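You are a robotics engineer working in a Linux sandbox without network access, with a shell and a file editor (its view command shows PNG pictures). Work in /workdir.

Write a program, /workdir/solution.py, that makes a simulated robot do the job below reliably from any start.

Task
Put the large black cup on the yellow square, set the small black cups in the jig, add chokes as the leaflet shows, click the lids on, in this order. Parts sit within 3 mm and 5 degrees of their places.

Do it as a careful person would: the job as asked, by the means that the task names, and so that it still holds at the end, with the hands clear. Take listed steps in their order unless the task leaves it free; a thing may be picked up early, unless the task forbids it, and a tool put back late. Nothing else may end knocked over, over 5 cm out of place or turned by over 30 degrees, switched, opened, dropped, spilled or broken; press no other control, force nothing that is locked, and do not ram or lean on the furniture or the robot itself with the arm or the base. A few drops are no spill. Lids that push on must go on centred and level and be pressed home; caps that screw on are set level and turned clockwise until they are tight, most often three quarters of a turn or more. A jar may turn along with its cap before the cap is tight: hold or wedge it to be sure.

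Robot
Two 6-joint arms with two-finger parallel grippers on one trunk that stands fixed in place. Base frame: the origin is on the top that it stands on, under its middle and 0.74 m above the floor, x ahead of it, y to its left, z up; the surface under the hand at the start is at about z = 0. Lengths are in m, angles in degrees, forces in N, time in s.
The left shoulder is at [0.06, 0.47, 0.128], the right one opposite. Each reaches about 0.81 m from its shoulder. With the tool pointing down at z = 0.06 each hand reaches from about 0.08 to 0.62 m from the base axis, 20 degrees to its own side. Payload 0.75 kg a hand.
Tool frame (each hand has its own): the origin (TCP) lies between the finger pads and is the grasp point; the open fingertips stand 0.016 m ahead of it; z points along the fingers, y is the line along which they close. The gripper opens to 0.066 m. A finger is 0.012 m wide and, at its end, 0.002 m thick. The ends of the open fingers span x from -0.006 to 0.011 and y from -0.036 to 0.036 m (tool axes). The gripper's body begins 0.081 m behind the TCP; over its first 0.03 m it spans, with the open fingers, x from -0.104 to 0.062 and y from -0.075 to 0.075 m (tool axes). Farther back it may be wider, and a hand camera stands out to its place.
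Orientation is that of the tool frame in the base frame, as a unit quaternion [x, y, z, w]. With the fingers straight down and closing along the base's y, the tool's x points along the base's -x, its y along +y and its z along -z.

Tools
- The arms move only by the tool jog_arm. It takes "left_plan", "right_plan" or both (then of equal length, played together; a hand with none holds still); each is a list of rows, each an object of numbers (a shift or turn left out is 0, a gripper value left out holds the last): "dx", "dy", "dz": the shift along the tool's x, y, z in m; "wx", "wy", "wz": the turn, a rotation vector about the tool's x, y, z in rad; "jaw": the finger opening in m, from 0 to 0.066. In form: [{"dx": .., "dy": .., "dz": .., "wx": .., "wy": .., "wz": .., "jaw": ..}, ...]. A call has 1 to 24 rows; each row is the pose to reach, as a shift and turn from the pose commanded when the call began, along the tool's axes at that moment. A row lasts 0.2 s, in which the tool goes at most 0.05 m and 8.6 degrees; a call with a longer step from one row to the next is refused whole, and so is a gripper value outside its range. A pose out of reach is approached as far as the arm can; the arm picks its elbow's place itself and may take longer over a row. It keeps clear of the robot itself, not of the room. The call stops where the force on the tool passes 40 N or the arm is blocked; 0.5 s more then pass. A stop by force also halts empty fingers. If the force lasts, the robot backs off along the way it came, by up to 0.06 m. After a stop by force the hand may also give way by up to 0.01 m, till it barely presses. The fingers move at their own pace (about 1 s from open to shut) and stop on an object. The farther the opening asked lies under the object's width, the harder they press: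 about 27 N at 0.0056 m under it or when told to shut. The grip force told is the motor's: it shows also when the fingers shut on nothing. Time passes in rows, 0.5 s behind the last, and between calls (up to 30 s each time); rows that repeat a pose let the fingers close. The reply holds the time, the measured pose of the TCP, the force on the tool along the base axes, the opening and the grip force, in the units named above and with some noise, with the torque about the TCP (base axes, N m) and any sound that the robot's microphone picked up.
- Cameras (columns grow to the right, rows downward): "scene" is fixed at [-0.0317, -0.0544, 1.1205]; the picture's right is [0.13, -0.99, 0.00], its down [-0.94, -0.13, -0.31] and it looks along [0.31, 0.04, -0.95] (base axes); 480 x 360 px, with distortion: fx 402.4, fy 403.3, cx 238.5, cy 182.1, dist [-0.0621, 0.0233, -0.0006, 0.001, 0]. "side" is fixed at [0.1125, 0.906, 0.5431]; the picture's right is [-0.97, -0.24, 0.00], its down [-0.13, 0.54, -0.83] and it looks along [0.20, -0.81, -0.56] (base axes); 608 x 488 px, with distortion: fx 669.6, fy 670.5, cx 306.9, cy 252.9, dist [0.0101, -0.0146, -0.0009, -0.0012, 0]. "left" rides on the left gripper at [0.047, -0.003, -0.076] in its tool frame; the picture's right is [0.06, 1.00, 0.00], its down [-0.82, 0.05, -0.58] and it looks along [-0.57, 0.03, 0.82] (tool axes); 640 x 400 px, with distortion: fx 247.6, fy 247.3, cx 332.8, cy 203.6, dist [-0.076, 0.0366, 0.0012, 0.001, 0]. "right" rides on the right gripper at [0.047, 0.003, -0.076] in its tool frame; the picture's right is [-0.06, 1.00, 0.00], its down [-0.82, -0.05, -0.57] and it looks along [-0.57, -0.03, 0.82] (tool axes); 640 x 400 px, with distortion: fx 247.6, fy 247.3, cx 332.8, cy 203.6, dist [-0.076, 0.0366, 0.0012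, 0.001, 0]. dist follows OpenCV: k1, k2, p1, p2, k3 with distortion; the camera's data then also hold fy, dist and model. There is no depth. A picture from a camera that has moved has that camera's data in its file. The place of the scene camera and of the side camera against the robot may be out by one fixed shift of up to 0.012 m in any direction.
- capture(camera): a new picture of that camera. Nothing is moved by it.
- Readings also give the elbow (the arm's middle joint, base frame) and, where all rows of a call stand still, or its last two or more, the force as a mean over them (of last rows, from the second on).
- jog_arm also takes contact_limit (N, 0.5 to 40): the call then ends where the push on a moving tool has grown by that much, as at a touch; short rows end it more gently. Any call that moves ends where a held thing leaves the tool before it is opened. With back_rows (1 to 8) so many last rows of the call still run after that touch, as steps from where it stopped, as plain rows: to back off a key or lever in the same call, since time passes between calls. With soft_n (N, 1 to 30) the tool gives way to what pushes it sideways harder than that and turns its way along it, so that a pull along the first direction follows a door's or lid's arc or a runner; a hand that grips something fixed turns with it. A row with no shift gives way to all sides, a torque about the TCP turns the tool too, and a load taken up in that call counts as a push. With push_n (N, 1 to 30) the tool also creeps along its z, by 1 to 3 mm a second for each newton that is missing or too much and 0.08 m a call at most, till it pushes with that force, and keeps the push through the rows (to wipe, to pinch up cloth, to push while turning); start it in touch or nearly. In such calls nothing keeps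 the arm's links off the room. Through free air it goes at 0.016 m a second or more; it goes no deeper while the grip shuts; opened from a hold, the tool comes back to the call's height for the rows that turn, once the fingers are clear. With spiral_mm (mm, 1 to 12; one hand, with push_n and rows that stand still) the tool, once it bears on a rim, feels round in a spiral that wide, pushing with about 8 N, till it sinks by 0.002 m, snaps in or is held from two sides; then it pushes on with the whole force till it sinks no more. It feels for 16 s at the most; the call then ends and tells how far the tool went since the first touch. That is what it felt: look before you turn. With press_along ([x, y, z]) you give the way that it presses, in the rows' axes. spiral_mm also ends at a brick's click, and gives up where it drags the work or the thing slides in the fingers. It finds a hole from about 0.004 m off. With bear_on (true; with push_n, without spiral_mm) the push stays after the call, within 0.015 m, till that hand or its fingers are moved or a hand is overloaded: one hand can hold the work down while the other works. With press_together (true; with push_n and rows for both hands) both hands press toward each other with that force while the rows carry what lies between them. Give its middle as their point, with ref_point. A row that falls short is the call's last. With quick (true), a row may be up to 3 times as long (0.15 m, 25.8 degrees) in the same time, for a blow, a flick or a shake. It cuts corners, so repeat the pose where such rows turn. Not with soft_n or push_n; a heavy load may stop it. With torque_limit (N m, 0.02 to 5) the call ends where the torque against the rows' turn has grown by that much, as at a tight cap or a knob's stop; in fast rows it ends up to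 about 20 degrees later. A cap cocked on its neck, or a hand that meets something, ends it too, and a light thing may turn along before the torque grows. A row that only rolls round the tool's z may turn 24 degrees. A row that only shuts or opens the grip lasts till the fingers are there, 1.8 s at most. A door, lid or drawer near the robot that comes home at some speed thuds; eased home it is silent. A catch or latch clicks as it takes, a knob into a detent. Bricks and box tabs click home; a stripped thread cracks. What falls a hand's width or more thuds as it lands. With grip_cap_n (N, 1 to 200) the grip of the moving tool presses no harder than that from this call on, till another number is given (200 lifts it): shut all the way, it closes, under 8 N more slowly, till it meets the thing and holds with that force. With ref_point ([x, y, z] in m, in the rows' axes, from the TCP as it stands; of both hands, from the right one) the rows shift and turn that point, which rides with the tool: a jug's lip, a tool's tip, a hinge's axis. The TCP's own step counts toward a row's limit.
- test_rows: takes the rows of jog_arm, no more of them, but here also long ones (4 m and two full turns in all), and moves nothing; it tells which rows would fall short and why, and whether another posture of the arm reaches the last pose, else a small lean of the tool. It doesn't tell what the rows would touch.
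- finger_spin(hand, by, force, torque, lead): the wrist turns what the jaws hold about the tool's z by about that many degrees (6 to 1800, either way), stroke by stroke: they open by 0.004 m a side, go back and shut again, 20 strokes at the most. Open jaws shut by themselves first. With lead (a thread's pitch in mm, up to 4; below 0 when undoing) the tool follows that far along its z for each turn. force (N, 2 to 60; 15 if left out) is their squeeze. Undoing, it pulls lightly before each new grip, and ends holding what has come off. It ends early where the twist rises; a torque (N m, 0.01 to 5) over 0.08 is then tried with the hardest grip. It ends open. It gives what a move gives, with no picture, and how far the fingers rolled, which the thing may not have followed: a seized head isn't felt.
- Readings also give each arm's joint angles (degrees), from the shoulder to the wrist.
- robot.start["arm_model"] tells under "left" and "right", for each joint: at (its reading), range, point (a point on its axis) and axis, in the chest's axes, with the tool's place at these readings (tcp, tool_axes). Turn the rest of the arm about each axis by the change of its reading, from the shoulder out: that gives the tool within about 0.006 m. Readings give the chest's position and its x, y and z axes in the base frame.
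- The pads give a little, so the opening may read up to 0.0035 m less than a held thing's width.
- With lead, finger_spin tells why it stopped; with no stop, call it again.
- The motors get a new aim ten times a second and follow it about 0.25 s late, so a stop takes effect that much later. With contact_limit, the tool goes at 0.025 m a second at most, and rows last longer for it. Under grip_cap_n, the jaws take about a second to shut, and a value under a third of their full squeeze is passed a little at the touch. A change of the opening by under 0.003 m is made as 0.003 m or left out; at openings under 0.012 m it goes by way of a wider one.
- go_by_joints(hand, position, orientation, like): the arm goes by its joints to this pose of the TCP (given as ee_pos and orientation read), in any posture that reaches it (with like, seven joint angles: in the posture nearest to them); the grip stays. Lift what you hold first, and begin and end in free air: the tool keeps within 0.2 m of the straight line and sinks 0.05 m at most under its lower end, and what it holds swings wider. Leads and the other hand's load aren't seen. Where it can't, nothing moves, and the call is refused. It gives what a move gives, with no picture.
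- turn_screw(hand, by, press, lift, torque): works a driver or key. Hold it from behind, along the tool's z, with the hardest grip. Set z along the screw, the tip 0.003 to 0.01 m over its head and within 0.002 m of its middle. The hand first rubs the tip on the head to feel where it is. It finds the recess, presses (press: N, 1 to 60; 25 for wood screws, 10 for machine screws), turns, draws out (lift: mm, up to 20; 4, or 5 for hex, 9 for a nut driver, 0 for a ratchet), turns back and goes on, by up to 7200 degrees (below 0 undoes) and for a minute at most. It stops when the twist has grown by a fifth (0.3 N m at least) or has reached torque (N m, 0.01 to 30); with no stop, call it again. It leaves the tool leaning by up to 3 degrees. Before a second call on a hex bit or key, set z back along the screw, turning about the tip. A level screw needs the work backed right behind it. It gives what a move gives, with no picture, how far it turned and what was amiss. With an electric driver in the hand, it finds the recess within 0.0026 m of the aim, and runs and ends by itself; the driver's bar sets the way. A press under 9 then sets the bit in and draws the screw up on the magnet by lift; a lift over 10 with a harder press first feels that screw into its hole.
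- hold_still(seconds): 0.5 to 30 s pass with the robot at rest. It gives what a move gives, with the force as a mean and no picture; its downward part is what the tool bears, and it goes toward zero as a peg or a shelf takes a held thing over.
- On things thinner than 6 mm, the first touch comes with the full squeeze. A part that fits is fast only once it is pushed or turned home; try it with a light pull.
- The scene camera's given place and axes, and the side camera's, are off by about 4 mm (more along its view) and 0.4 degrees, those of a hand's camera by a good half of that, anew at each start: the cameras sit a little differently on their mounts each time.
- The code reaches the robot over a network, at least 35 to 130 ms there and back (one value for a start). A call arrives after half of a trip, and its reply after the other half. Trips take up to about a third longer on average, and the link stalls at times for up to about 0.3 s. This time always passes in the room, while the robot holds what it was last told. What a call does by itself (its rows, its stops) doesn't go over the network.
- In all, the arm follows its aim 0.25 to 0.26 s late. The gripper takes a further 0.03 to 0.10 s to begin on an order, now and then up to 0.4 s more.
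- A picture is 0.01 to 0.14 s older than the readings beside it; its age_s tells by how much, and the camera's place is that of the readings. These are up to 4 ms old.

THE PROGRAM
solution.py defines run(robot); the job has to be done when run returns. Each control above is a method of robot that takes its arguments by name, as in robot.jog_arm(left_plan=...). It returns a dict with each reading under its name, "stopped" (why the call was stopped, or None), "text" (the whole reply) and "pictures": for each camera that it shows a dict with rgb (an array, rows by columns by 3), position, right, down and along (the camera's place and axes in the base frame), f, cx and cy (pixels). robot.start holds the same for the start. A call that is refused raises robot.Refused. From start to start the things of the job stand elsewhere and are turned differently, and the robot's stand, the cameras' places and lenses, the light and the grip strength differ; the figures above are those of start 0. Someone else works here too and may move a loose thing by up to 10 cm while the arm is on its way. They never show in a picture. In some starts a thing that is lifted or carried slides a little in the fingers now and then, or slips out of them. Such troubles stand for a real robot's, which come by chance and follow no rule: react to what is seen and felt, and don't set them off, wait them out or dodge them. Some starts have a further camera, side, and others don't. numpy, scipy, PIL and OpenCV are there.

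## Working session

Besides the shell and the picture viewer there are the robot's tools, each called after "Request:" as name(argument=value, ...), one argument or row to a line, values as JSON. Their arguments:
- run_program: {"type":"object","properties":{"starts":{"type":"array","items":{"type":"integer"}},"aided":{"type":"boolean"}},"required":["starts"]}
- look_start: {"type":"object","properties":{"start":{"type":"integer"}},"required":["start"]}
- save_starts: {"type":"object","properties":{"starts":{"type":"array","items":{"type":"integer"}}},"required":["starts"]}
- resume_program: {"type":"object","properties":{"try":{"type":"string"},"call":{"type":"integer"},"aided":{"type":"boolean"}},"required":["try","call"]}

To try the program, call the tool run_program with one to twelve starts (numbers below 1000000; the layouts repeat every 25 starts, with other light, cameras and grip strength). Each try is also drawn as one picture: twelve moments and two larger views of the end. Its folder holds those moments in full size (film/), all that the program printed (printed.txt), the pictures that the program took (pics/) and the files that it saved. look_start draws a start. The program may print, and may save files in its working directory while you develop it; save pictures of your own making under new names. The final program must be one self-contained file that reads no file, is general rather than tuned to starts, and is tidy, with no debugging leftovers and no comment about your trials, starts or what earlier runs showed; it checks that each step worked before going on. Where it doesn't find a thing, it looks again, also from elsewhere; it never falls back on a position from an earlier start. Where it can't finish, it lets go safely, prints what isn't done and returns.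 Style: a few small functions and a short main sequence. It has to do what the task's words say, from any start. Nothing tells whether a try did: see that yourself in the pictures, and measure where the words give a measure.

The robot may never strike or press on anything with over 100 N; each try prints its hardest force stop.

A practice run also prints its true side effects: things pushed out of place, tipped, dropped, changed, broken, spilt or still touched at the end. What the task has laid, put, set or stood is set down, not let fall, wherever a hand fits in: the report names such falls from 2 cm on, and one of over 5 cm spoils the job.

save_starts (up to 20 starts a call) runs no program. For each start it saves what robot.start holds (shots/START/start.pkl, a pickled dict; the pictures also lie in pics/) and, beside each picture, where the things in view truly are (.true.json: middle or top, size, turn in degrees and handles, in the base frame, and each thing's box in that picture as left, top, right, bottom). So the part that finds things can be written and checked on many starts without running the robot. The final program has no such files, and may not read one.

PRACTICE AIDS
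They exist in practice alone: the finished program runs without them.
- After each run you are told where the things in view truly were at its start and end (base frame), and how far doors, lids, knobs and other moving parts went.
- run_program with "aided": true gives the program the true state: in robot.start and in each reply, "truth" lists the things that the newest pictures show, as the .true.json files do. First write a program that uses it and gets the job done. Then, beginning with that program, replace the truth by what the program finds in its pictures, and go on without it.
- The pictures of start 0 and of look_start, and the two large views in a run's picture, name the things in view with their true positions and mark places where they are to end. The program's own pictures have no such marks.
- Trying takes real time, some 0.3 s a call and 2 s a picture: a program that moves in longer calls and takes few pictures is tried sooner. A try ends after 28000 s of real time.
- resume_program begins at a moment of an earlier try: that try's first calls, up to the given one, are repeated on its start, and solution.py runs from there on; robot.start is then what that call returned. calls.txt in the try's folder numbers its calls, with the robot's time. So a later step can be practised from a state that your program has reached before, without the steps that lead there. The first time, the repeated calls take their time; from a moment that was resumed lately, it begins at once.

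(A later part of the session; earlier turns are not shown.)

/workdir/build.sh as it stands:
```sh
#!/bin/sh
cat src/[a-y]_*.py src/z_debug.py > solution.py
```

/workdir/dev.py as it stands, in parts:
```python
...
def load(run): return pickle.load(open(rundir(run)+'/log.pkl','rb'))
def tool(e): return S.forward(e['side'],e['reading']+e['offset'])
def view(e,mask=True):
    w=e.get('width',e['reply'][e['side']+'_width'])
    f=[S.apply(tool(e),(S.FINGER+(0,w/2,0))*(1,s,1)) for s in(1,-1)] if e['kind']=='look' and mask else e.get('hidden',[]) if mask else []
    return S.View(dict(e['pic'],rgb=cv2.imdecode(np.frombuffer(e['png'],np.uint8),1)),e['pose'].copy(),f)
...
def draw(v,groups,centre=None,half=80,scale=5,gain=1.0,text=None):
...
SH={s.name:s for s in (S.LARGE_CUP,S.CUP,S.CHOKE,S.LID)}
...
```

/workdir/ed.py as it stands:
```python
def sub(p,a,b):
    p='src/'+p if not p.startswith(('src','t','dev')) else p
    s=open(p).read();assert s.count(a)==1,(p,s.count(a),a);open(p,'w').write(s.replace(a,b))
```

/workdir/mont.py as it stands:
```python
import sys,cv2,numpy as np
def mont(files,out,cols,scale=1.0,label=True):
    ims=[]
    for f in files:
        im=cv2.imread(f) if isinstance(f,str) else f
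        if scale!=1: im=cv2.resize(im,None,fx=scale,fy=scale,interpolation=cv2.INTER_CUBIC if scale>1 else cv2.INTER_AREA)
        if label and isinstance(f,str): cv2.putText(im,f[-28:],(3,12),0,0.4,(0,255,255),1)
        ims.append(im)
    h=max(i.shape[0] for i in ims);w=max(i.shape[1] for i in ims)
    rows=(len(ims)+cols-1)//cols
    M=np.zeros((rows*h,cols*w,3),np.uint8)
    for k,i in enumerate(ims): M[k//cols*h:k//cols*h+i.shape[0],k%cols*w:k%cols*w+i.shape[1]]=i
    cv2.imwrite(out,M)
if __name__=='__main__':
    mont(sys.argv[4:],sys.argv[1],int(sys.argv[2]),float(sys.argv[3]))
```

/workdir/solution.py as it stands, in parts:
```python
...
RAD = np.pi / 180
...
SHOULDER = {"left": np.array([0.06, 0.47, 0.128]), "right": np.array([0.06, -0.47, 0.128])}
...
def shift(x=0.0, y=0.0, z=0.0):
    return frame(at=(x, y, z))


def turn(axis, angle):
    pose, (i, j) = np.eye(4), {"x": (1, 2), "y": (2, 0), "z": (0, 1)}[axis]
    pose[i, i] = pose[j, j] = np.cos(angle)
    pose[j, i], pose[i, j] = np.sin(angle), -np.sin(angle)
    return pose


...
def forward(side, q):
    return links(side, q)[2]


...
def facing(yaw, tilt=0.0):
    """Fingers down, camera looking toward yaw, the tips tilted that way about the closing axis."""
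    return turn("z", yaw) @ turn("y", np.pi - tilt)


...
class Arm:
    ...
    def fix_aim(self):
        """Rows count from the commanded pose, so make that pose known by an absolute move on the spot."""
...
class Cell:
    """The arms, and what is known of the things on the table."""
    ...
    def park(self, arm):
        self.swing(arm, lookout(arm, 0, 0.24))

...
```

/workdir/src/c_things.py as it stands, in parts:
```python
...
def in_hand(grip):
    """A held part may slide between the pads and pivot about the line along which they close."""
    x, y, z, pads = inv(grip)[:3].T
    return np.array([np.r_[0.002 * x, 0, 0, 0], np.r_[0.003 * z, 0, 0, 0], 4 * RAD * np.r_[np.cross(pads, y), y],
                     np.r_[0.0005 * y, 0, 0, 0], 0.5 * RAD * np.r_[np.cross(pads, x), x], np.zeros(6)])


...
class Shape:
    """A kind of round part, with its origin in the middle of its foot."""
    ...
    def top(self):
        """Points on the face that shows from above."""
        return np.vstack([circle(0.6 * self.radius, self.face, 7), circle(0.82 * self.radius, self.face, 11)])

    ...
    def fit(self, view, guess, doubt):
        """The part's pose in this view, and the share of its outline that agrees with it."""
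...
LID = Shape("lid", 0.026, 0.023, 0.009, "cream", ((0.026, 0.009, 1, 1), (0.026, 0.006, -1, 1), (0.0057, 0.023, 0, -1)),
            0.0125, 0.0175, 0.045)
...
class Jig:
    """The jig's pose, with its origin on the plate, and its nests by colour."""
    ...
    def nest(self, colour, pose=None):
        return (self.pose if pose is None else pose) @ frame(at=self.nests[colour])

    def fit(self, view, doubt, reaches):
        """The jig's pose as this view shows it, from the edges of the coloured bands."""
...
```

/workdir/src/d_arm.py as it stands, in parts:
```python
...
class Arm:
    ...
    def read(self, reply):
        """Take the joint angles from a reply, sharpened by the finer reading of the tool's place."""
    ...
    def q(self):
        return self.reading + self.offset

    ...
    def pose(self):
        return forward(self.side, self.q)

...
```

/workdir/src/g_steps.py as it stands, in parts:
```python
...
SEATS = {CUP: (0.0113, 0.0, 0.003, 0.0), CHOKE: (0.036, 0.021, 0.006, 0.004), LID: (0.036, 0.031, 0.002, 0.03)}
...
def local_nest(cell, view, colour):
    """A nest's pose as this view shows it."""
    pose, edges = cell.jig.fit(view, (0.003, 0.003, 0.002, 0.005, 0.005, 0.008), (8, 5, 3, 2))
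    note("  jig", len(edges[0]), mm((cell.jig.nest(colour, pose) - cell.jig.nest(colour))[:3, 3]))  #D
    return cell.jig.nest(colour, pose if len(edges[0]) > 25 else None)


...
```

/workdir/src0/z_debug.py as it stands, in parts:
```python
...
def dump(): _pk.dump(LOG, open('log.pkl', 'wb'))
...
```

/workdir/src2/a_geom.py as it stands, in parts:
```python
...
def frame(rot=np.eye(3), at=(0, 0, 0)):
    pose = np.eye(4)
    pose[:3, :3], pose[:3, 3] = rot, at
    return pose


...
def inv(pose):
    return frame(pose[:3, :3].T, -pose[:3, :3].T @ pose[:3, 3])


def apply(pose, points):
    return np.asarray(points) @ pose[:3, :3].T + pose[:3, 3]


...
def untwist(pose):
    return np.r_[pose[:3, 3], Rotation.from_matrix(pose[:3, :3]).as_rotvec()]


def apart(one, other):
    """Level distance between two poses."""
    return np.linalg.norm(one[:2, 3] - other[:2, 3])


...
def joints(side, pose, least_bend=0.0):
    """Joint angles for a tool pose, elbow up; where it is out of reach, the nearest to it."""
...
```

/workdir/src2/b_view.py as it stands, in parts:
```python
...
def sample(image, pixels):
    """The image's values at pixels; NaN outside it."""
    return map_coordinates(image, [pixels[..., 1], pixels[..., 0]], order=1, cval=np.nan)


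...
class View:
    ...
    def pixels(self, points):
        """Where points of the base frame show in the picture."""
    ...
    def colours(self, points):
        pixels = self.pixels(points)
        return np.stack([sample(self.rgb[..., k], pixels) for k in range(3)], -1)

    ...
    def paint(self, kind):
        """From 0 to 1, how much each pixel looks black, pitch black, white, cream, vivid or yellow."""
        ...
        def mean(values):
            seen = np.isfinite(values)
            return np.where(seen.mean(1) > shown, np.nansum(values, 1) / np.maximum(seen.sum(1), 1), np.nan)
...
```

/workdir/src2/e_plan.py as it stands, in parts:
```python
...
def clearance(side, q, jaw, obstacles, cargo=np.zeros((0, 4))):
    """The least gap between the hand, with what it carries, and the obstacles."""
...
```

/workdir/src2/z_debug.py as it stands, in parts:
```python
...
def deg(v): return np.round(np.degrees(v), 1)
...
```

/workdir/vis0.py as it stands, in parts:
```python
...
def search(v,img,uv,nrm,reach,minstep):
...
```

```bash
cd /workdir; sed -n '179,250p' runs/021_start12/notes.txt | grep -vE "^(left|right|chest|clock)" | sed -E 's/ +/ /g' | cut -c1-400 | head -30; python - <<'EOF'
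from dev import *
L=load('runs/021_start12')
for i in range(220,241):
    e=L[i];r=e['reply']
    print(i,e['kind'],S.deg(e['reading']),S.deg(e['aim']),{k:v for k,v in r.items() if 'reach' in k or k=='stopped' and v})
EOF
```

```text
[220] MOVE blue choke blue left cost 8.0 tilt 35 [ -67. 7. 134. 19. 70. -159.] [-66. 57. 46. 0. 42. -0.]
[222] SHORT dth: 0.0639
[223] locate blue choke [165.6 376.4 -0.9] 0.97 | vs truth [-13.3 2.4 -0.9] tilt 0
[224] SHORT dth: 0.0639
[224] fix_aim refused it found no way there; nothing moved
[225] locate blue choke [165.8 376.5 -0.9] 0.89 | vs truth [-13.2 2.5 -0.9] tilt 0
[226] SHORT dth: 0.0639
[226] fix_aim refused it found no way there; nothing moved
[227] locate blue choke [165.9 376.5 -0.9] 0.92 | vs truth [-13.1 2.5 -0.9] tilt 0
[228] SHORT dth: 0.0639
[228] fix_aim refused it found no way there; nothing moved
[228] pre [-40.8 -2.9 -53.2]
[228] TROUBLE the fingers do not get to the blue choke
[228] MOVE blue choke blue left cost 7.2 tilt 35 [ -69. 8. 134. 19. 70. -159.] [-66. 57. 46. 0. 42. -0.]
[230] locate blue choke [165.5 377.3 -2.2] 0.88 | vs truth [-13.5 3.3 -2.2] tilt 0
[231] SHORT dth: 0.0639
[231] fix_aim refused it found no way there; nothing moved
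[232] locate blue choke [165.6 378. -2.7] 0.90 | vs truth [-13.4 4. -2.7] tilt 0
[233] SHORT dth: 0.0639
[233] fix_aim refused it found no way there; nothing moved
[234] locate blue choke [165.5 377.9 -2.6] 0.90 | vs truth [-13.5 3.9 -2.6] tilt 0
[235] SHORT dth: 0.0639
[235] fix_aim refused it found no way there; nothing moved
[235] pre [-33.7 0.1 -52.6]
[235] TROUBLE the fingers do not get to the blue choke
[235] MOVE blue choke blue left cost 8.1 tilt 35 [-14. 8. 134. -19. 70. 159.] [-66. 57. 46. 0. 42. -0.]
[236] SHORT dth: 0.0639
220 look [-69.2  48.7  50.   -6.2  69.6   5.2] [-69.1  46.8  48.7  -6.2  69.8   5.1] {}
221 jog [-67.1  20.6  90.    3.1  78.  -74.6] [-66.8  19.1  90.1   3.3  78.2 -75.1] {}
222 jog [ -65.1   -4.3  127.9   11.5   82.8 -146.2] [ -64.9   -5.6  128.9   11.8   83.4 -148.9] {'left hand out of reach, approached as far as the arm can': "row 20 (row 20: the arm would meet the robot's body; short by 0.004 m and 1.0 degrees)"}
223 look [ -65.1   -4.3  127.9   11.5   82.8 -146.3] [ -65.    -4.7  127.8   11.6   82.9 -146.3] {}
224 jog [ -65.1   -4.3  128.    11.5   82.6 -146.3] [ -66.5    4.   132.6   11.8   72.4 -153.7] {'left hand out of reach, approached as far as the arm can': "row 1 (row 1: the arm would meet the robot's body; short by 0.009 m and 2.0 degrees)"}
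225 look [ -65.1   -4.3  128.    11.5   82.6 -146.3] [ -65.1   -4.3  128.    11.5   82.6 -146.3] {'left hand out of reach, approached as far as the arm can': "row 1 (row 1: the arm would meet the robot's body; short by 0.009 m and 2.0 degrees)"}
226 jog [ -65.1   -4.3  128.    11.5   82.6 -146.3] [ -66.7    8.4  134.5   12.4   66.8 -155.8] {'left hand out of reach, approached as far as the arm can': "row 1 (row 1: the arm would meet the robot's body; short by 0.01 m and 2.0 degrees)"}
227 look [ -65.1   -4.3  128.    11.5   82.6 -146.3] [ -65.1   -4.3  128.    11.5   82.6 -146.3] {'left hand out of reach, approached as far as the arm can': "row 1 (row 1: the arm would meet the robot's body; short by 0.01 m and 2.0 degrees)"}
228 jog [ -65.1   -4.3  128.    11.5   82.6 -146.3] [ -67.     8.8  134.9   12.6   66.4 -156.2] {'left hand out of reach, approached as far as the arm can': "row 1 (row 1: the arm would meet the robot's body; short by 0.014 m and 2.0 degrees)"}
229 jog [ -68.3   -3.1  128.    12.1   82.2 -150.1] [ -68.4   -2.6  128.    12.4   82.2 -150.2] {}
230 look [ -68.3   -3.1  128.    12.1   82.2 -150.1] [ -68.4   -2.6  128.    12.4   82.2 -150.2] {}
231 jog [ -68.3   -2.8  128.7   12.1   81.7 -150.3] [ -67.9    4.4  134.5   12.8   70.6 -153.6] {'left hand out of reach, approached as far as the arm can': "row 1 (row 1: the arm would meet the robot's body; short by 0.01 m and 1.0 degrees)"}
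232 look [ -68.3   -2.8  128.7   12.1   81.7 -150.3] [ -68.3   -2.8  128.7   12.1   81.7 -150.3] {'left hand out of reach, approached as far as the arm can': "row 1 (row 1: the arm would meet the robot's body; short by 0.01 m and 1.0 degrees)"}
233 jog [ -68.3   -2.8  128.7   12.1   81.7 -150.3] [ -67.5    8.7  136.5   13.5   64.8 -155.8] {'left hand out of reach, approached as far as the arm can': "row 1 (row 1: the arm would meet the robot's body; short by 0.016 m and 2.0 degrees)"}
234 look [ -68.3   -2.8  128.7   12.1   81.7 -150.3] [ -68.3   -2.8  128.7   12.1   81.7 -150.3] {'left hand out of reach, approached as far as the arm can': "row 1 (row 1: the arm would meet the robot's body; short by 0.016 m and 2.0 degrees)"}
235 jog [ -68.3   -2.8  128.7   12.1   81.7 -150.4] [ -67.1    9.   136.8   13.8   64.5 -156.1] {'left hand out of reach, approached as far as the arm can': "row 1 (row 1: the arm would meet the robot's body; short by 0.019 m and 2.0 degrees)"}
236 jog [ -68.4   -1.8  129.2   12.1   80.7 -151.7] [-55.5  -2.6 129.5   5.1  81.4 -84.8] {'left hand out of reach, approached as far as the arm can': "row 4 (row 4: the arm would meet the robot's body; short by 0.006 m and 1.0 degrees)"}
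237 jog [ -68.5   -0.8  129.6   12.1   79.6 -152.7] [-56.1  -2.4 129.5   5.4  81.6 -88. ] {'left hand out of reach, approached as far as the arm can': "row 2 (row 2: the arm would meet the robot's body; short by 0.004 m and 1.0 degrees)"}
238 jog [ -68.5    0.2  129.8   12.2   78.6 -153.7] [-56.3  -2.3 131.    5.5  80.8 -89.4] {'left hand out of reach, approached as far as the arm can': "row 2 (row 2: the arm would meet the robot's body; short by 0.005 m and 1.0 degrees)"}
239 jog [ -68.6    1.   130.5   12.2   77.6 -154.9] [-56.4  -2.1 130.7   5.6  80.9 -90.6] {'left hand out of reach, approached as far as the arm can': "row 3 (row 3: the arm would meet the robot's body; short by 0.004 m and 1.0 degrees)"}
240 jog [ -68.6    1.4  130.9   12.2   76.6 -155.4] [-57.   -2.1 129.4   5.8  81.1 -93.7] {'left hand out of reach, approached as far as the arm can': "row 2 (row 2: the arm would meet the robot's body; short by 0.005 m and 1.0 degrees)"}
```

```bash
cd /workdir; sed -n '/^\[41[0-9]\].*MOVE/,/^\[47[0-9]\].*MOVE/p' runs/021_start11/notes.txt | sed -E 's/ +/ /g' | cut -c1-170 | head -64
```

```text
[416] MOVE lid red left cost 0.1 tilt 0 [-82. 46. 67. 0. 68. -30.] [-56. 48. 55. 0. 77. -0.]
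[418] locate lid [125.8 -19.2 -1.6] 1.00 | vs truth [ 5.8 -1.2 -2.1] tilt 0
[420] locate lid [126. -18.7 -0.9] 1.00 | vs truth [ 6. -0.8 -1.4] tilt 0
[422] locate lid [125.4 -18.8 -0.5] 1.00 | vs truth [ 5.4 -0.8 -1. ] tilt 0
[422] pre [ 0.4 0.5 -0.2]
[424] first lid [126.6 -18.1 -0.4] 0.94 [0.6 0.2 0.9] in tool [ 3.4 0.2 27.8] | vs truth [ 6.5 -0.1 -0.9] tilt 0
[427] grip lid [346.9 42.9 74.6] 0.64 kept 0.22 SLID [ 0.1 -0.2 -0.8] [-2.5 -1.8] | vs truth [ 5.5 -1.6 3.1] tilt 0
[427] jig 108 [ 0.2 -0.2 -0.3]
[427] line up [-0.5 -0.2 35.5]
[429] grip lid [347.3 42.9 53.8] 0.61 kept 0.62 [-0.1 0.1 0.3] [-0. 0.] | vs truth [ 6.2 -1.9 2.3] tilt 2
[429] jig 104 [ 0.3 -0.1 -0.3]
[429] line up [-0.1 -0.3 14.7]
[431] step 11.0 [-1. 0.3 11.1]
[432] step 8.0 [-0.6 -0.3 9.3]
[433] step 8.0 [0.2 0.7 6.7]
[434] step 8.0 [-0.6 0.1 7.6]
[435] step 5.0 [ 0.3 -0.9 5.3]
[436] step 2.5 [ 0. -0.2 3.5]
[437] step -0.0 [ 0.3 -0.3 3.5]
[438] step -2.5 [ 0.5 -0.7 3.3]
[439] grip lid [347.9 42.5 42.5] 0.63 kept 0.63 [-0.1 0.1 0.2] [0.1 0.1] | vs truth [ 5.9 -1.4 3. ] tilt 3
[439] down [ 0.5 -0.6 3.3] [-0.4 -0.2]
[442] grip lid [347.3 42.8 74.1] 0.64 kept 0.64 [ 0. -0.1 0.1] [-0.2 -0.1] | vs truth [ 5.3 -2.2 2.6] tilt 3
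[442] jig 112 [-0.2 -0.3 -0.2]
[442] line up [ 0.3 -0.3 34.9]
[444] grip lid [347.7 43.1 56.8] 0.62 kept 0.62 [-0.1 0.1 0.4] [-0.2 -0. ] | vs truth [ 5.6 -1.7 2.3] tilt 2
[444] jig 103 [ 0.1 -0.1 -0.2]
[444] line up [ 0.4 -0.2 17.6]
[446] step 11.0 [ 0.9 -0.5 13. ]
[447] step 8.0 [ 0.6 -1. 9.1]
[448] step 8.0 [ 0.6 -0.8 8.9]
[449] step 8.0 [-0.6 0.3 6.9]
[450] step 8.0 [ 0.6 -0.3 8.5]
[451] step 5.0 [ 1. -1.6 5.9]
[452] step 2.5 [-0. -0.1 3.1]
[453] step -0.0 [ 0.7 -1. 3. ]
[454] step -2.5 [ 0.5 -0.8 2.9]
[455] grip lid [347.8 42.4 42.2] 0.63 kept 0.62 [ 0.1 -0.2 0.3] [-0.8 -0.6] | vs truth [ 5.8 -1.5 2.7] tilt 2
[455] down [ 0.5 -0.8 2.9] [-0.3 -0.1]
[456] TROUBLE the lid does not go into the red nest
[458] grip lid [ 79.9 160.7 29.6] 0.53 kept 0.48 [-0.1 -0.2 -0.6] [-0.3 0.3] | vs truth [ 6.9 -0.4 2.1] tilt 2
[458] line up [-0.1 0.7 29.6]
[460] grip lid [ 79.8 160.9 11.7] 0.56 kept 0.45 [-0.1 -0.2 -1.8] [0.4 0.8] | vs truth [6.8 0.1 2.2] tilt 1
[460] line up [-0.2 0.9 11.7]
[462] step 8.0 [0.2 0.7 5.8]
[463] step 5.0 [0.2 0.1 4.2]
[464] step 2.0 [ 0.5 -1.3 3.6]
[465] step -0.5 [ 0.1 -1. 2. ]
[466] step -3.0 [ 0.1 -0.9 1.8]
[469] MOVE lid red left cost 0.0 tilt 0 [-86. 16. 114. 0. 50. -0.] [-56. 48. 55. 0. 77. -0.]
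[471] locate lid [ 80.7 159.2 0.5] 1.00 | vs truth [ 6.7 -0.8 -0. ] tilt 0
[473] locate lid [ 80.8 159.4 0.7] 0.98 | vs truth [ 6.8 -0.6 0.2] tilt 0
[475] locate lid [ 80.9 159.2 0.8] 1.00 | vs truth [ 6.9 -0.9 0.3] tilt 0
[475] pre [0.1 0.1 0.6]
[477] first lid [ 81.9 159. -0.5] 0.56 [ 0.2 -0.6 -0.3] in tool [ 3.4 0. 28.2] | vs truth [ 6.9 -1. -0. ] tilt 0
[480] grip lid [345.4 42.5 76.2] 0.59 kept 0.52 [ 0. -0.2 1.7] [-2.3 -0.2] | vs truth [ 5.5 -1.5 0.7] tilt 0
[480] jig 107 [ 0. 0. -0.3]
[480] line up [-1.8 -0.9 37. ]
[482] grip lid [345.9 44.1 53.3] 0.65 kept 0.58 [ 0. -0.2 1.9] [-2.4 -0.3] | vs truth [ 5.8 -1.7 0.8] tilt 1
[482] jig 111 [ 0.2 0. -0.2]
[482] line up [-1.4 0.8 14.1]
[484] step 11.0 [ 0.8 -1.7 12.6]
[485] step 8.0 [-0.1 0.1 9. ]
[486] step 5.0 [ 0.2 -0.1 6.4]
```

```bash
cd /workdir; cat t14.py; cat probe.py | head -40; python t14.py runs/021_start11 3 424 427 429 477 480 482
```

```text
from dev import *
def crops(run,idx,cols,half=110,scale=2.2,gain=1.4,centre=(325,130)):
    L=load(run);ims=[]
    for i in idx:
        e=L[i]
        if 'png' in e: v=view(e);ims.append(draw(v,overlay(v,e),centre,half,scale,gain=gain,text=str(i)))
    mont(ims,'v/a.png',cols)
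if __name__=='__main__': crops(sys.argv[1],[int(a) for a in sys.argv[3:]],int(sys.argv[2]))
def run(robot):
    cell = Cell(robot)
    arm = cell.arms[1]
    arm.fix_aim(); cell.park(arm)
    back = inv(forward(arm.side, arm.aim))
    first = True
    for ang in (0, 60, 100):
      for tilt in (0, 20):
        for spin in (0, 45, 90, 135):
          for z in (0.028,):
            out = []
            for r in (0.12, 0.14, 0.16, 0.18, 0.2, 0.22):
                pose = shift(*SHOULDER[arm.side][:2]) @ turn("z", ang*RAD) @ shift(r, 0, z) @ facing(spin*RAD, tilt*RAD)
                rows = [dict(zip(("dx", "dy", "dz", "wx", "wy", "wz"), untwist(back @ shift(z=h) @ pose).tolist())) for h in (0.15, 0)]
                t = robot.test_rows(right_plan=rows)
                if first: print(t); first = False
                txt = t["text"]
                out.append(f"{r}:{'body' if 'body' in txt else 'X' if 'short' in txt and 'by' in txt else 'ok'}({joints(arm.side, pose)[2]/RAD:.0f})")
            print(ang, tilt, spin, z, *out)
    print(t)
```

View /workdir/v/a.png

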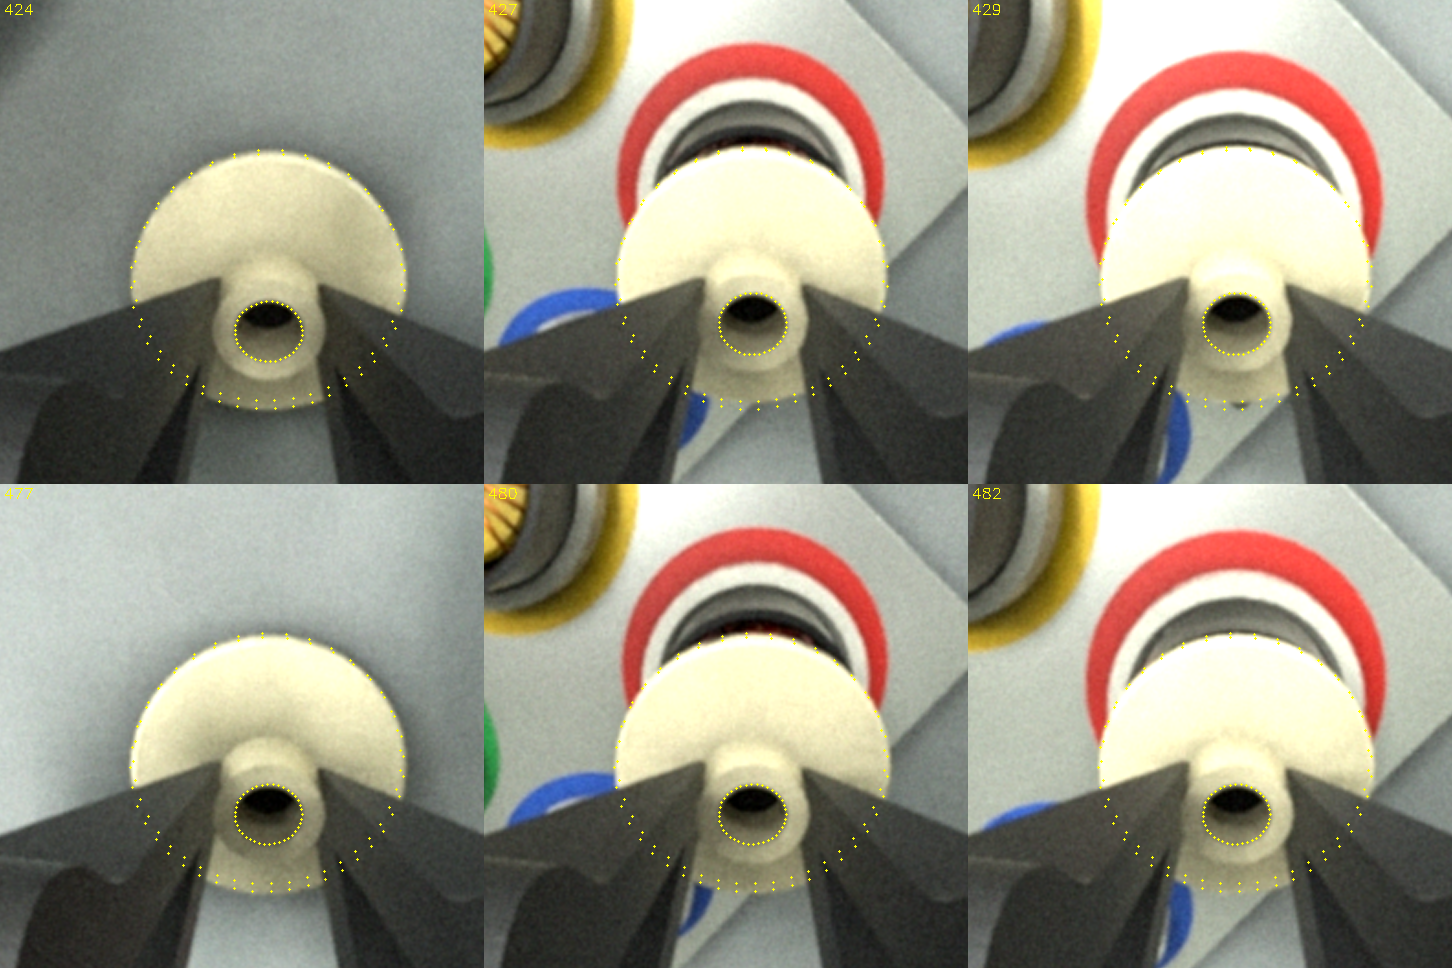

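```bash
cd /workdir; cat > t25.py <<'EOF'
from dev import *
import glob,sys
def old(self,view,guess):
    own = np.ma.median(np.ma.masked_invalid(view.colours(S.apply(guess, self.top()))), 0).filled(1.5)
    return -0.4 * np.tanh(np.linalg.norm(view.rgb - own, axis=2))
def make(k,g,sat,amp):
    def new(self,view,guess):
        own = np.ma.median(np.ma.masked_invalid(view.colours(S.apply(guess, self.top()))), 0).filled(1.5)
        d=np.log((view.rgb+g)/(own+g)).astype(np.float32);m=d.mean(2)
        return -amp*np.tanh(np.sqrt(m**2+k*k*((d-m[...,None])**2).sum(2))/sat)
    return new
V={'old':old,'k3':make(3,.15,1.2,.6),'k5':make(5,.15,1.2,.6),'k5b':make(5,.15,2,1.),'k7':make(7,.3,1.2,.6)}
res={k:[] for k in V};orig=S.Shape.contrast
for run in sorted(glob.glob('runs/01[46]*')+glob.glob('runs/021*')):
    L=load(run);first={}
    for i,e in enumerate(L):
        for f in e.get('fits',[]):
            if f[1]=='lid' and f[0] in('first','grip'):
                v=view(e);T=tool(e)
                for k,c in V.items():
                    S.Shape.contrast=c
                    if f[0]=='first':
                        p,s=S.LID.fit(v,T@e['grip'],S.GRIPPED);first[k]=S.inv(T)@p;res[k].append((0,s,0,0,0,0))
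                    else:
                        p,s=S.LID.fit(v,T@first[k],S.in_hand(first[k]));d=S.inv(T)@p
                        res[k].append((1,s,*(d-first[k])[[0,2],3]*1000,np.degrees(S.untwist(d@S.inv(first[k]))[4]),int(run.split('start')[1])))
pickle.dump(res,open('/tmp/r25.pkl','wb'))
for k,r in res.items():
    r=np.array(r);g=r[r[:,0]==1];n=g[np.isin(g[:,5],(4,6,9,17,7))]
    print(k,'first share',np.percentile(r[r[:,0]==0,1],[0,10,50]).round(2),'grip',np.percentile(g[:,1],[0,10,50]).round(2),'calm rms x z pitch',np.sqrt((n[:,2:5]**2).mean(0)).round(2),'mean',n[:,2:5].mean(0).round(2),'all pitch',np.percentile(abs(g[:,4]),[50,90,100]).round(1))
EOF
time python t25.py
```

```text
old first share [0.3  0.53 0.79] grip [0.42 0.63 0.82] calm rms x z pitch [0.28 1.11 1.78] mean [ 0.02 -0.94 -1.36] all pitch [1.9 2.7 4. ]
k3 first share [0.76 0.86 0.92] grip [0.69 0.81 0.91] calm rms x z pitch [0.24 0.47 0.86] mean [ 0.09 -0.36 -0.37] all pitch [0.7 1.4 2.4]
k5 first share [0.8  0.87 0.93] grip [0.7  0.85 0.94] calm rms x z pitch [0.25 0.45 0.9 ] mean [ 0.07 -0.32 -0.37] all pitch [0.7 1.4 2.6]
k5b first share [0.83 0.87 0.92] grip [0.69 0.87 0.93] calm rms x z pitch [0.28 0.46 0.85] mean [ 0.12 -0.33 -0.21] all pitch [0.5 1.3 2.7]
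k7 first share [0.6  0.84 0.92] grip [0.64 0.82 0.94] calm rms x z pitch [0.26 0.45 0.75] mean [ 0.11 -0.31 -0.23] all pitch [0.5 1.2 2.6]
real	1m13.266s
user	1m11.782s
sys	0m1.089s
```

```bash
cd /workdir; python - <<'EOF'
from ed import sub
sub('c_things.py','''            return -0.4 * np.tanh(np.linalg.norm(view.rgb - own, axis=2))''','''            ratio = np.log((view.rgb + 0.15) / (own + 0.15))
            return -np.tanh(np.hypot(0.5 * ratio.mean(2), 4.3 * ratio.std(2)))      # shade counts less than hue''')
EOF
./build.sh; python t22.py; cat > probe2.py <<'EOF'


def run(robot):
    import re, pickle
    cell = Cell(robot)
    arm = cell.arms[1]
    arm.fix_aim(); cell.park(arm)
    back = inv(forward(arm.side, arm.aim))
    rng = np.random.default_rng(0); out = []
    for k in range(260):
        tilt, yaw, z, ang = rng.uniform(-10, 40), rng.uniform(-165, 165), rng.choice([0.03, 0.06, 0.1, 0.16, 0.24]), rng.choice([0, 50, 90])
        rs = np.linspace(0.3, 0.07, 24)
        poses = [shift(*SHOULDER[arm.side][:2]) @ turn("z", ang*RAD) @ shift(r, 0, z) @ facing(yaw*RAD, tilt*RAD) for r in rs]
        rows = [dict(zip(("dx", "dy", "dz", "wx", "wy", "wz"), untwist(back @ pose).tolist())) for pose in poses]
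        try: txt = robot.test_rows(right_plan=rows)["text"]
        except robot.Refused as why: txt = "REF " + str(why)
        out.append((tilt, yaw, z, ang, poses, txt))
    pickle.dump(out, open("probe.pkl", "wb"))
    print(out[0][-1][:600])
EOF
cat solution.py probe2.py > /tmp/s.py; cp /tmp/s.py solution.py
```

```text
('choke', np.False_) 15 score [0.5  0.51 0.55 0.65] share [0.31 0.32 0.38 0.6  0.8 ] [600.6 731.5]
('choke', np.True_) 85 score [0.57 0.88 0.98 1.  ] share [0.66 0.86 1.   1.   1.  ] [3.3 9. ]
('large cup', np.True_) 18 score [0.54 0.9  1.   1.  ] share [0.33 0.91 0.97 1.   1.  ] [3.  7.6]
('lid', np.True_) 107 score [0.56 0.78 0.94 0.99] share [0.75 0.91 1.   1.   1.  ] [3.5 7.6]
('small cup', np.False_) 5 score [0.51 0.51 0.57 0.62] share [0.42 0.42 0.53 0.63 0.69] [374.1 672.2]
('small cup', np.True_) 98 score [0.52 0.79 0.98 1.  ] share [0.26 0.65 0.82 1.   1.  ] [ 3.7 16.7]
```

Request:
run_program(
  starts=[4],
  aided=true,
)

```text
start 4: the program ran to its end; ended at 23 s after 263 calls; force stops 0; side effects: none; picture: runs/022_start4/film.png
truly, at the start (base frame, m): large black cup middle [0.508, -0.082, 0.063], turned 27.0 degrees; yellow square top [0.396, -0.33, 0.0], turned -90.0 degrees; small black cup middle [0.285, 0.205, 0.018], turned -164.0 degrees; red choke middle [0.151, 0.251, 0.011], turned 84.0 degrees; small black cup middle [0.131, -0.044, 0.018], turned -64.0 degrees; blue choke middle [0.399, 0.388, 0.011], turned -3.0 degrees; small black cup middle [0.243, 0.287, 0.018], turned -105.0 degrees; yellow choke middle [0.457, 0.302, 0.011], turned -92.0 degrees; small black cup middle [0.255, 0.458, 0.018], turned -160.0 degrees; green choke middle [0.333, 0.528, 0.011], turned 124.0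 degrees; cream lid middle [0.178, -0.381, 0.012], turned 13.0 degrees; cream lid middle [0.214, -0.211, 0.012], turned 134.0 degrees; cream lid middle [0.306, -0.19, 0.012], turned 63.0 degrees; cream lid middle [0.291, -0.295, 0.012], turned 0.0 degrees; leaflet middle [0.605, 0.243, 0.133], turned -86.0 degrees
truly, at the end (base frame, m): large black cup middle [0.508, -0.082, 0.063], turned 27.0 degrees; yellow square top [0.396, -0.33, 0.0], turned -90.0 degrees; small black cup middle [0.285, 0.205, 0.018], turned -164.0 degrees; red choke middle [0.151, 0.251, 0.011], turned 84.0 degrees; small black cup middle [0.131, -0.044, 0.018], turned -64.0 degrees; blue choke middle [0.399, 0.388, 0.011], turned -3.0 degrees; small black cup middle [0.243, 0.287, 0.018], turned -105.0 degrees; yellow choke middle [0.457, 0.302, 0.011], turned -92.0 degrees; small black cup middle [0.255, 0.458, 0.018], turned -160.0 degrees; green choke middle [0.333, 0.528, 0.011], turned 124.0 degrees; cream lid middle [0.178, -0.381, 0.012], turned 13.0 degrees; cream lid middle [0.214, -0.211, 0.012], turned 134.0 degrees; cream lid middle [0.306, -0.19, 0.012], turned 63.0 degrees; cream lid middle [0.291, -0.295, 0.012], turned 0.0 degrees; leaflet middle [0.605, 0.243, 0.133], turned -86.0 degrees; masking tape middle [0.606, -0.42, 0.013], turned -90.0 degrees
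right hand would fall short: row 15, 16, 17, 18, 19, 20, 21, 22, 23, 24 (row 15: the arm would meet the robot's body; short by 0.009 m and 0.0 degrees; no clear posture reaches the last pose from here)
```

```bash
cd /workdir; ./build.sh; cat > t26.py <<'EOF'
from dev import *
import re
from scipy.optimize import least_squares
P=pickle.load(open('runs/022_start4/probe.pkl','rb'));D=[];other={}
for tilt,yaw,z,ang,poses,txt in P:
    m=re.search(r"\(row (\d+): (.*?); short by ([\d.]+) m",txt)
    if not m: other[txt[:50]]=other.get(txt[:50],0)+1;continue
    if 'body' not in m[2] or int(m[1])<2: other[m[2][:40]+m[1]]=other.get(m[2][:40]+m[1],0)+1;continue
    k=int(m[1])-1;a=min(float(m[3])/0.01,1);pose=poses[k].copy();pose[:3,3]+=a*(poses[k-1]-poses[k])[:3,3]
    D.append((tilt,yaw,z,ang,pose,S.joints('right',pose)))
print(len(D),other)
pickle.dump(D,open('/tmp/lim.pkl','wb'))
def oldroom(q):
    out = np.sin([q[1], q[1] + q[2], q[1] + q[2] + q[4] * np.cos(q[3])]) @ (S.UPPER_ARM, S.FOREARM, 0.07)
    return out - 0.138 - 0.045 * min(abs(q[5]/S.RAD) / 70, 1)
for z in (0.03,0.06,0.1,0.16,0.24):
    d=sorted([d for d in D if d[2]==z],key=lambda d:abs(d[5][5]))
    print(z,' '.join(f"{np.degrees(x[5][5]):.0f}:{oldroom(x[5])*1000:.0f}" for x in d))
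EOF
python t26.py
```

```text
154 {'joint 6 at its end (1 is at the shoulder1': 28, 'every row is in reach': 70, 'joint 1 at its end (1 is at the shoulder20': 1, "the arm can't take that pose from this p22": 1, 'joint 1 at its end (1 is at the shoulder22': 1, "the arm can't take that pose from this p20": 1, 'joint 5 at its end (1 is at the shoulder22': 1, 'joint 5 at its end (1 is at the shoulder24': 2, "the arm can't take that pose from this p24": 1}
0.03 3:9 6:11 13:-16 -13:11 26:14 33:24 37:-9 -45:7 56:-1 -62:6 -66:-43 -67:-44 71:-6 84:-9 88:-14 94:-5 99:-7 -109:-10 109:-16 -114:-4 -118:-4 -119:-27 -119:-4 -125:-5 126:-21 -127:-6 128:-4 -130:-2 132:-13 137:-1 144:12 -147:-18 148:14 -150:14 -150:16 -152:19 -160:25 160:26 -161:25 161:23 -167:21 170:-15
0.06 4:8 16:-55 -18:-42 -22:-1 23:-43 -26:-56 27:-62 -31:-27 39:-37 -56:-28 57:-81 -58:-9 60:-51 62:-74 66:-40 -68:-19 -77:-18 78:-55 80:-75 86:-14 -89:-54 93:-57 -94:-17 -98:-24 105:-20 112:-16 113:-31 113:-14 115:-14 115:-17 118:-30 118:-11 121:-11 121:-16 -127:-23 -128:-8 133:-34 136:-8 139:-0 -142:-26 148:7 -148:-22 153:-7 159:3 160:4 -160:16 165:30
0.1 0:-4 14:-7 -20:-98 21:-7 22:-93 -24:-25 26:-99 -30:-46 30:-33 32:-6 -34:-51 35:-40 -51:-18 55:-15 -56:-33 57:-116 66:-30 76:-86 77:-113 -78:-34 -79:-119 -80:-66 81:-57 -84:-49 -85:-33 85:-39 88:-62 -91:-97 96:-77 101:-57 103:-78 -110:-30 -110:-73 120:-31 -124:-22 -126:-26 -129:-26 129:-21 131:-22 -131:-34 133:-26 -136:-34 139:-24 -143:-5 151:-15 151:10 152:1 -163:27 170:21 170:-14
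0.16 -80:-131 -83:-136 -83:-128 85:-134 -91:-136 95:-113 99:-107 102:-114 -106:-107 -107:-115 -122:-100 138:-73 142:-63 -150:-61 -152:-61
0.24 
```

```bash
cd /workdir; cat > t27.py <<'EOF'
from dev import *
from scipy.optimize import least_squares
D=pickle.load(open('/tmp/lim.pkl','rb'));x,y,_=S.SHOULDER['right']
def gaps(ob): return np.array([S.clearance('right',d[5],0.066,np.array(ob)) for d in D])
g=gaps([(x,y,.105,.006),(x,y,.065,.16)]);print('now',np.percentile(g*1000,[0,10,50,90,100]).round())
for R in (.04,.05,.065,.08):
    for top in (.1,.13,.16,.19):
        g=gaps([(x,y,R,top)]);print(R,top,np.percentile(g*1000,[0,10,50,90,100]).round(),end=' | ')
    print()
# free fit: hand points vs capsule
B=np.array([(0,0.055,-0.095,.028),(0,0,-0.105,.045),(0.048,0,-0.085,.022),(-0.078,0,-0.115,.037),(0,.033,0,.005)])
def model(p):
    b=p[2:].reshape(-1,4);b=np.vstack([b,b*(1,-1,1,1)]);out=[]
    for d in D:
        m=S.apply(d[4],b[:,:3]);out.append((np.hypot(np.hypot(m[:,0]-x,m[:,1]-y),(m[:,2]-p[1]).clip(0))-p[0]-b[:,3]).min())
    return np.array(out)
p0=np.r_[.08,.1,B.ravel()]
r=least_squares(lambda p:np.r_[model(p)/.003,(p-p0)/.02],p0,loss='soft_l1');print(r.x[:2],r.x[2:].reshape(-1,4));print(np.percentile(model(r.x)*1000,[0,10,50,90,100]).round())
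EOF
python t27.py
```

```text
now [-44. -11.  18.  36.  47.]
0.04 0.1 [12. 35. 58. 72. 83.] | 0.04 0.13 [-15.  16.  48.  70.  83.] | 0.04 0.16 [-27.   9.  43.  67.  80.] | 0.04 0.19 [-27.  -3.  39.  67.  80.] | 
0.05 0.1 [ 4. 31. 48. 62. 73.] | 0.05 0.13 [-16.  12.  39.  60.  73.] | 0.05 0.16 [-32.  -0.  33.  57.  70.] | 0.05 0.19 [-37. -11.  29.  57.  70.] | 
0.065 0.1 [-8. 23. 37. 49. 58.] | 0.065 0.13 [-17.   5.  26.  46.  58.] | 0.065 0.16 [-44. -11.  18.  43.  55.] | 0.065 0.19 [-52. -23.  15.  42.  55.] | 
0.08 0.1 [-14.  12.  23.  42.  45.] | 0.08 0.13 [-32.  -5.  13.  31.  43.] | 0.08 0.16 [-46. -18.   5.  28.  40.] | 0.08 0.19 [-62. -34.  -0.  27.  40.] | 
[0.1137 0.0365] [[-0.0045  0.038  -0.0638  0.0407]
 [ 0.019   0.0045 -0.1487  0.0522]
 [ 0.0296 -0.0002 -0.0797  0.0095]
 [-0.078   0.     -0.115   0.037 ]
 [ 0.0048  0.0281  0.0086  0.0172]]
[-10.  -6.   0.   5.  18.]
```

```bash
cd /workdir; cat > t28.py <<'EOF'
from dev import *
from scipy.optimize import least_squares
D=pickle.load(open('/tmp/lim.pkl','rb'));x,y,_=S.SHOULDER['right']
f=S.FINGER_BALLS+(0,.033,0,0);B=np.vstack([f,f*(1,-1,1,1),S.BODY_BALLS])
M=np.array([S.apply(d[4],B[:,:3])-(x,y,0) for d in D])
def model(p,all=False):
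    g=np.hypot(np.hypot(M[...,0],M[...,1]),p[2]*(M[...,2]-p[1]))-p[0]-B[:,3]
    return g if all else g.min(1)
r=least_squares(lambda p:model(p)/.003,[.11,.04,1],loss='soft_l1');print(r.x,np.percentile(model(r.x)*1000,[0,10,50,90,97,100]).round(),np.bincount(model(r.x,1).argmin(1)))
for p in ([.115,.04,1],[.12,.03,1],[.12,.04,1],[.125,.03,1],[.12,.05,1]):
    g=model(p);print(p,np.percentile(g*1000,[0,10,50,90,97,100]).round(),'low small spin',[round(1000*v) for v,d in zip(g,D) if d[2]==.03 and abs(d[5][5])<.8])
g=model(r.x)
for k in np.argsort(-g)[:10]: print(round(g[k]*1000),np.round(D[k][:4],2),S.deg(D[k][5]),model(r.x,1)[k].argmin())
EOF
python t28.py
```

```text
[0.1229 0.025  0.975 ] [-34. -13.  -0.   8.  11.  25.] [27  3 13 10 31  5 16 13  2  4  0 29  1]
[0.115, 0.04, 1] [-35. -11.   2.  10.  14.  24.] low small spin [-1, 13, -6, 12, -8, 14, -3, -24]
[0.12, 0.03, 1] [-33. -12.   1.  10.  12.  27.] low small spin [-2, 9, -6, 10, -7, 12, -2, -23]
[0.12, 0.04, 1] [-40. -16.  -3.   5.   9.  19.] low small spin [-6, 8, -11, 7, -13, 9, -8, -29]
[0.125, 0.03, 1] [-38. -17.  -4.   5.   7.  22.] low small spin [-7, 4, -11, 5, -12, 7, -7, -28]
[0.12, 0.05, 1] [-46. -22.  -7.   1.   5.  12.] low small spin [-10, 7, -14, 2, -19, 6, -14, -35]
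25 [29.46 18.76  0.16  0.  ] [-77.6 -59.4 139.8  29.9 101.5 -90.7] 0
24 [ 27.65 -20.05   0.16  50.  ] [119.5 -58.8 139.1 -28.   98.4  85. ] 4
17 [23.67 22.5   0.16 50.  ] [-14.1 -58.5 137.9  23.9  98.3 -82.6] 0
12 [25.84 48.19  0.16 50.  ] [ -10.3  -47.4  136.5   24.7   98.8 -106.4] 0
11 [  -6.32 -141.79    0.06   90.  ] [ 84.6 -22.  142.7   5.3  54.9 133.4] 6
11 [  3.69 144.55   0.06   0.  ] [  -2.6  -16.8  139.3    2.3   60.6 -148.3] 2
10 [ -0.06 141.74   0.06   0.  ] [   0.   -18.7  140.5   -0.    58.2 -141.7] 2
10 [  18.57 -162.89    0.1    90.  ] [ 95.6 -14.7 131.3  -3.7  81.6 169.6] 4
10 [ 23.74 -45.27   0.16   0.  ] [ 59.7 -49.7 136.4 -23.2  99.  102.5] 4
10 [-0.09 44.97  0.03 90.  ] [ 90.1  -9.3 141.1  -0.1  48.2 -44.8] 3
```

```bash
cd /workdir; cat > t29.py <<'EOF'
from dev import *
import glob
S.note=lambda *a:None
res={}
MID={k:np.array([x,y,0])*.045 for k,(x,y) in {'red':(1,1),'blue':(1,-1),'yellow':(-1,1),'green':(-1,-1)}.items()}
for run in sorted(glob.glob('runs/016*')+glob.glob('runs/021*')):
    L=load(run);txt=open(run+'/notes.txt').read()
    import re
    jig=np.array(re.search(r'calibrated \S+ \[(.*?)\]',txt)[1].split(),float)/1000
    class C: pass
    c=C();c.jig=S.Jig(S.frame(at=jig),MID);n=0;filled=set()
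    for i,e in enumerate(L):
        for f in e.get('fits',[]):
            if f[0]=='seated':
                v=view(e);col=min(MID,key=lambda k:S.apart(c.jig.nest(k),f[3]));nest=S.local_nest(c,v,col)
                tests=[(f[1],SH[f[1]],nest,True)]
                if f[1]=='small cup':
                    filled.add(col);tests+=[('choke in empty cup',S.CHOKE,nest,False)]
                    tests+=[('cup in empty nest',S.CUP,S.local_nest(c,v,k),False) for k in MID if k not in filled][:1]
                if f[1]=='choke': tests+=[('lid on choke',S.LID,nest,False)]
                for name,sh,ne,_ in tests:
                    g=ne@S.shift(z=S.SEATS[sh][3]);p,s=sh.fit(v,g,S.IN_NEST);o=S.untwist(S.inv(g)@p)
                    cover=np.nanmean(S.sample(v.paint(sh.paint),v.pixels(S.apply(g,sh.top()))))
                    res.setdefault(name,[]).append((s,np.linalg.norm(o[:2])*1000,o[2]*1000,np.degrees(np.linalg.norm(o[3:5])),cover))
for k,r in res.items():
    print(k,len(r),*[f"{n} {np.nanpercentile(c,[0,10,50,90,100]).round(2)}" for n,c in zip(('share','lat','dz','tilt','cover'),np.array(r).T)],sep='\n   ')
EOF
python t29.py 2>&1 | grep -v Warn | sed -E 's/ +/ /g' | paste -sd' ' | sed -E 's/\] (small|choke|lid|cup in)/]\n\1/g'
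```

```text
 cover=np.nanmean(S.sample(v.paint(sh.paint),v.pixels(S.apply(g,sh.top())))) small cup  40  share [0.8 0.89 0.95 0.98 1. ]  lat [0.08 0.21 0.62 1.02 1.21]  dz [-2.19 -1.45 -0.97 -0.65 -0.54]  tilt [0.02 0.07 0.18 0.34 0.48]  cover [0.96 0.99 1. 1. 1. ]
choke in empty cup  40  share [0. 0. 0. 0. 0.]  lat [0. 0.15 0.5 0.75 1.12]  dz [-2. -0.67 0. 0.67 1.33]  tilt [0. 0. 0. 0. 0.]  cover [0. 0. 0. 0.01 0.02]
cup in empty nest  30  share [0. 0. 0.04 0.11 0.12]  lat [0. 0. 0.61 1.53 1.82]  dz [-3.82 -1.51 0. 1.81 3.75]  tilt [0. 0. 0.06 0.43 2.11]  cover [0. 0. 0. 0.05 0.09]
choke  36  share [0.53 0.58 0.67 0.8 0.91]  lat [0.16 0.62 1.2 3.34 4.8 ]  dz [-9.23 -7.5 -3.72 -2.4 -1.61]  tilt [0.08 0.12 0.49 1.17 1.51]  cover [0.9 0.94 1. 1. 1. ]
lid on choke  36  share [0.31 0.36 0.46 0.68 0.73]  lat [0.04 0.45 2.02 3.24 3.56]  dz [-8.19 -5.7 -4.04 0.4 1.22]  tilt [0.17 0.29 1.17 2.09 3.46]  cover [0. 0. 0. 0.01 0.04]
lid  36  share [0.77 0.92 0.95 0.96 0.99]  lat [0.04 0.16 0.5 1.02 1.14]  dz [-0.14 0.7 1.07 1.55 1.85]  tilt [0.06 0.32 0.62 1.12 1.73]  cover [0. 0.54 0.99 1. 1. ]
```

```bash
cd /workdir; cat > t30.py <<'EOF'
from dev import *
import glob
ims=[]
for run in sorted(glob.glob('runs/016*')+glob.glob('runs/021*')):
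    L=load(run)
    for i,e in enumerate(L):
        for f in e.get('fits',[]):
            if f[1]=='lid' and f[0] in('seated','locate') and f[4]>.7:
                v=view(e);px=v.pixels(S.apply(f[3],S.LID.top()));cover=np.nanmean(S.sample(v.paint('cream'),px))
                if cover<.7:
                    c=np.nanmedian(v.colours(S.apply(f[3],S.LID.top())),0);raw=v.picture['rgb'][int(px[3,1]),int(px[3,0])]
                    print(run[5:],i,f[0],round(cover,2),c.round(2),raw);ims.append(draw(v,[],px.mean(0),70,1.5,text=f"{run[14:]} {i}"))
mont(ims[:12],'v/a.png',6)
EOF
python t30.py
```

```text
016_start4 351 seated 0.42 [0.9  0.88 0.8 ] [182 182 153]
016_start9 355 locate 0.67 [1.26 1.21 1.05] [252 252 232]
016_start9 387 seated 0.62 [1.02 0.98 0.88] [199 200 171]
016_start9 451 seated 0.46 [0.84 0.83 0.74] [224 229 196]
021_start11 562 seated 0.4 [0.83 0.83 0.74] [215 210 170]
021_start8 349 locate 0.01 [1.3  1.31 1.23] [220 216 177]
021_start8 474 seated 0.0 [0.9  0.89 0.89] [233 234 198]
```

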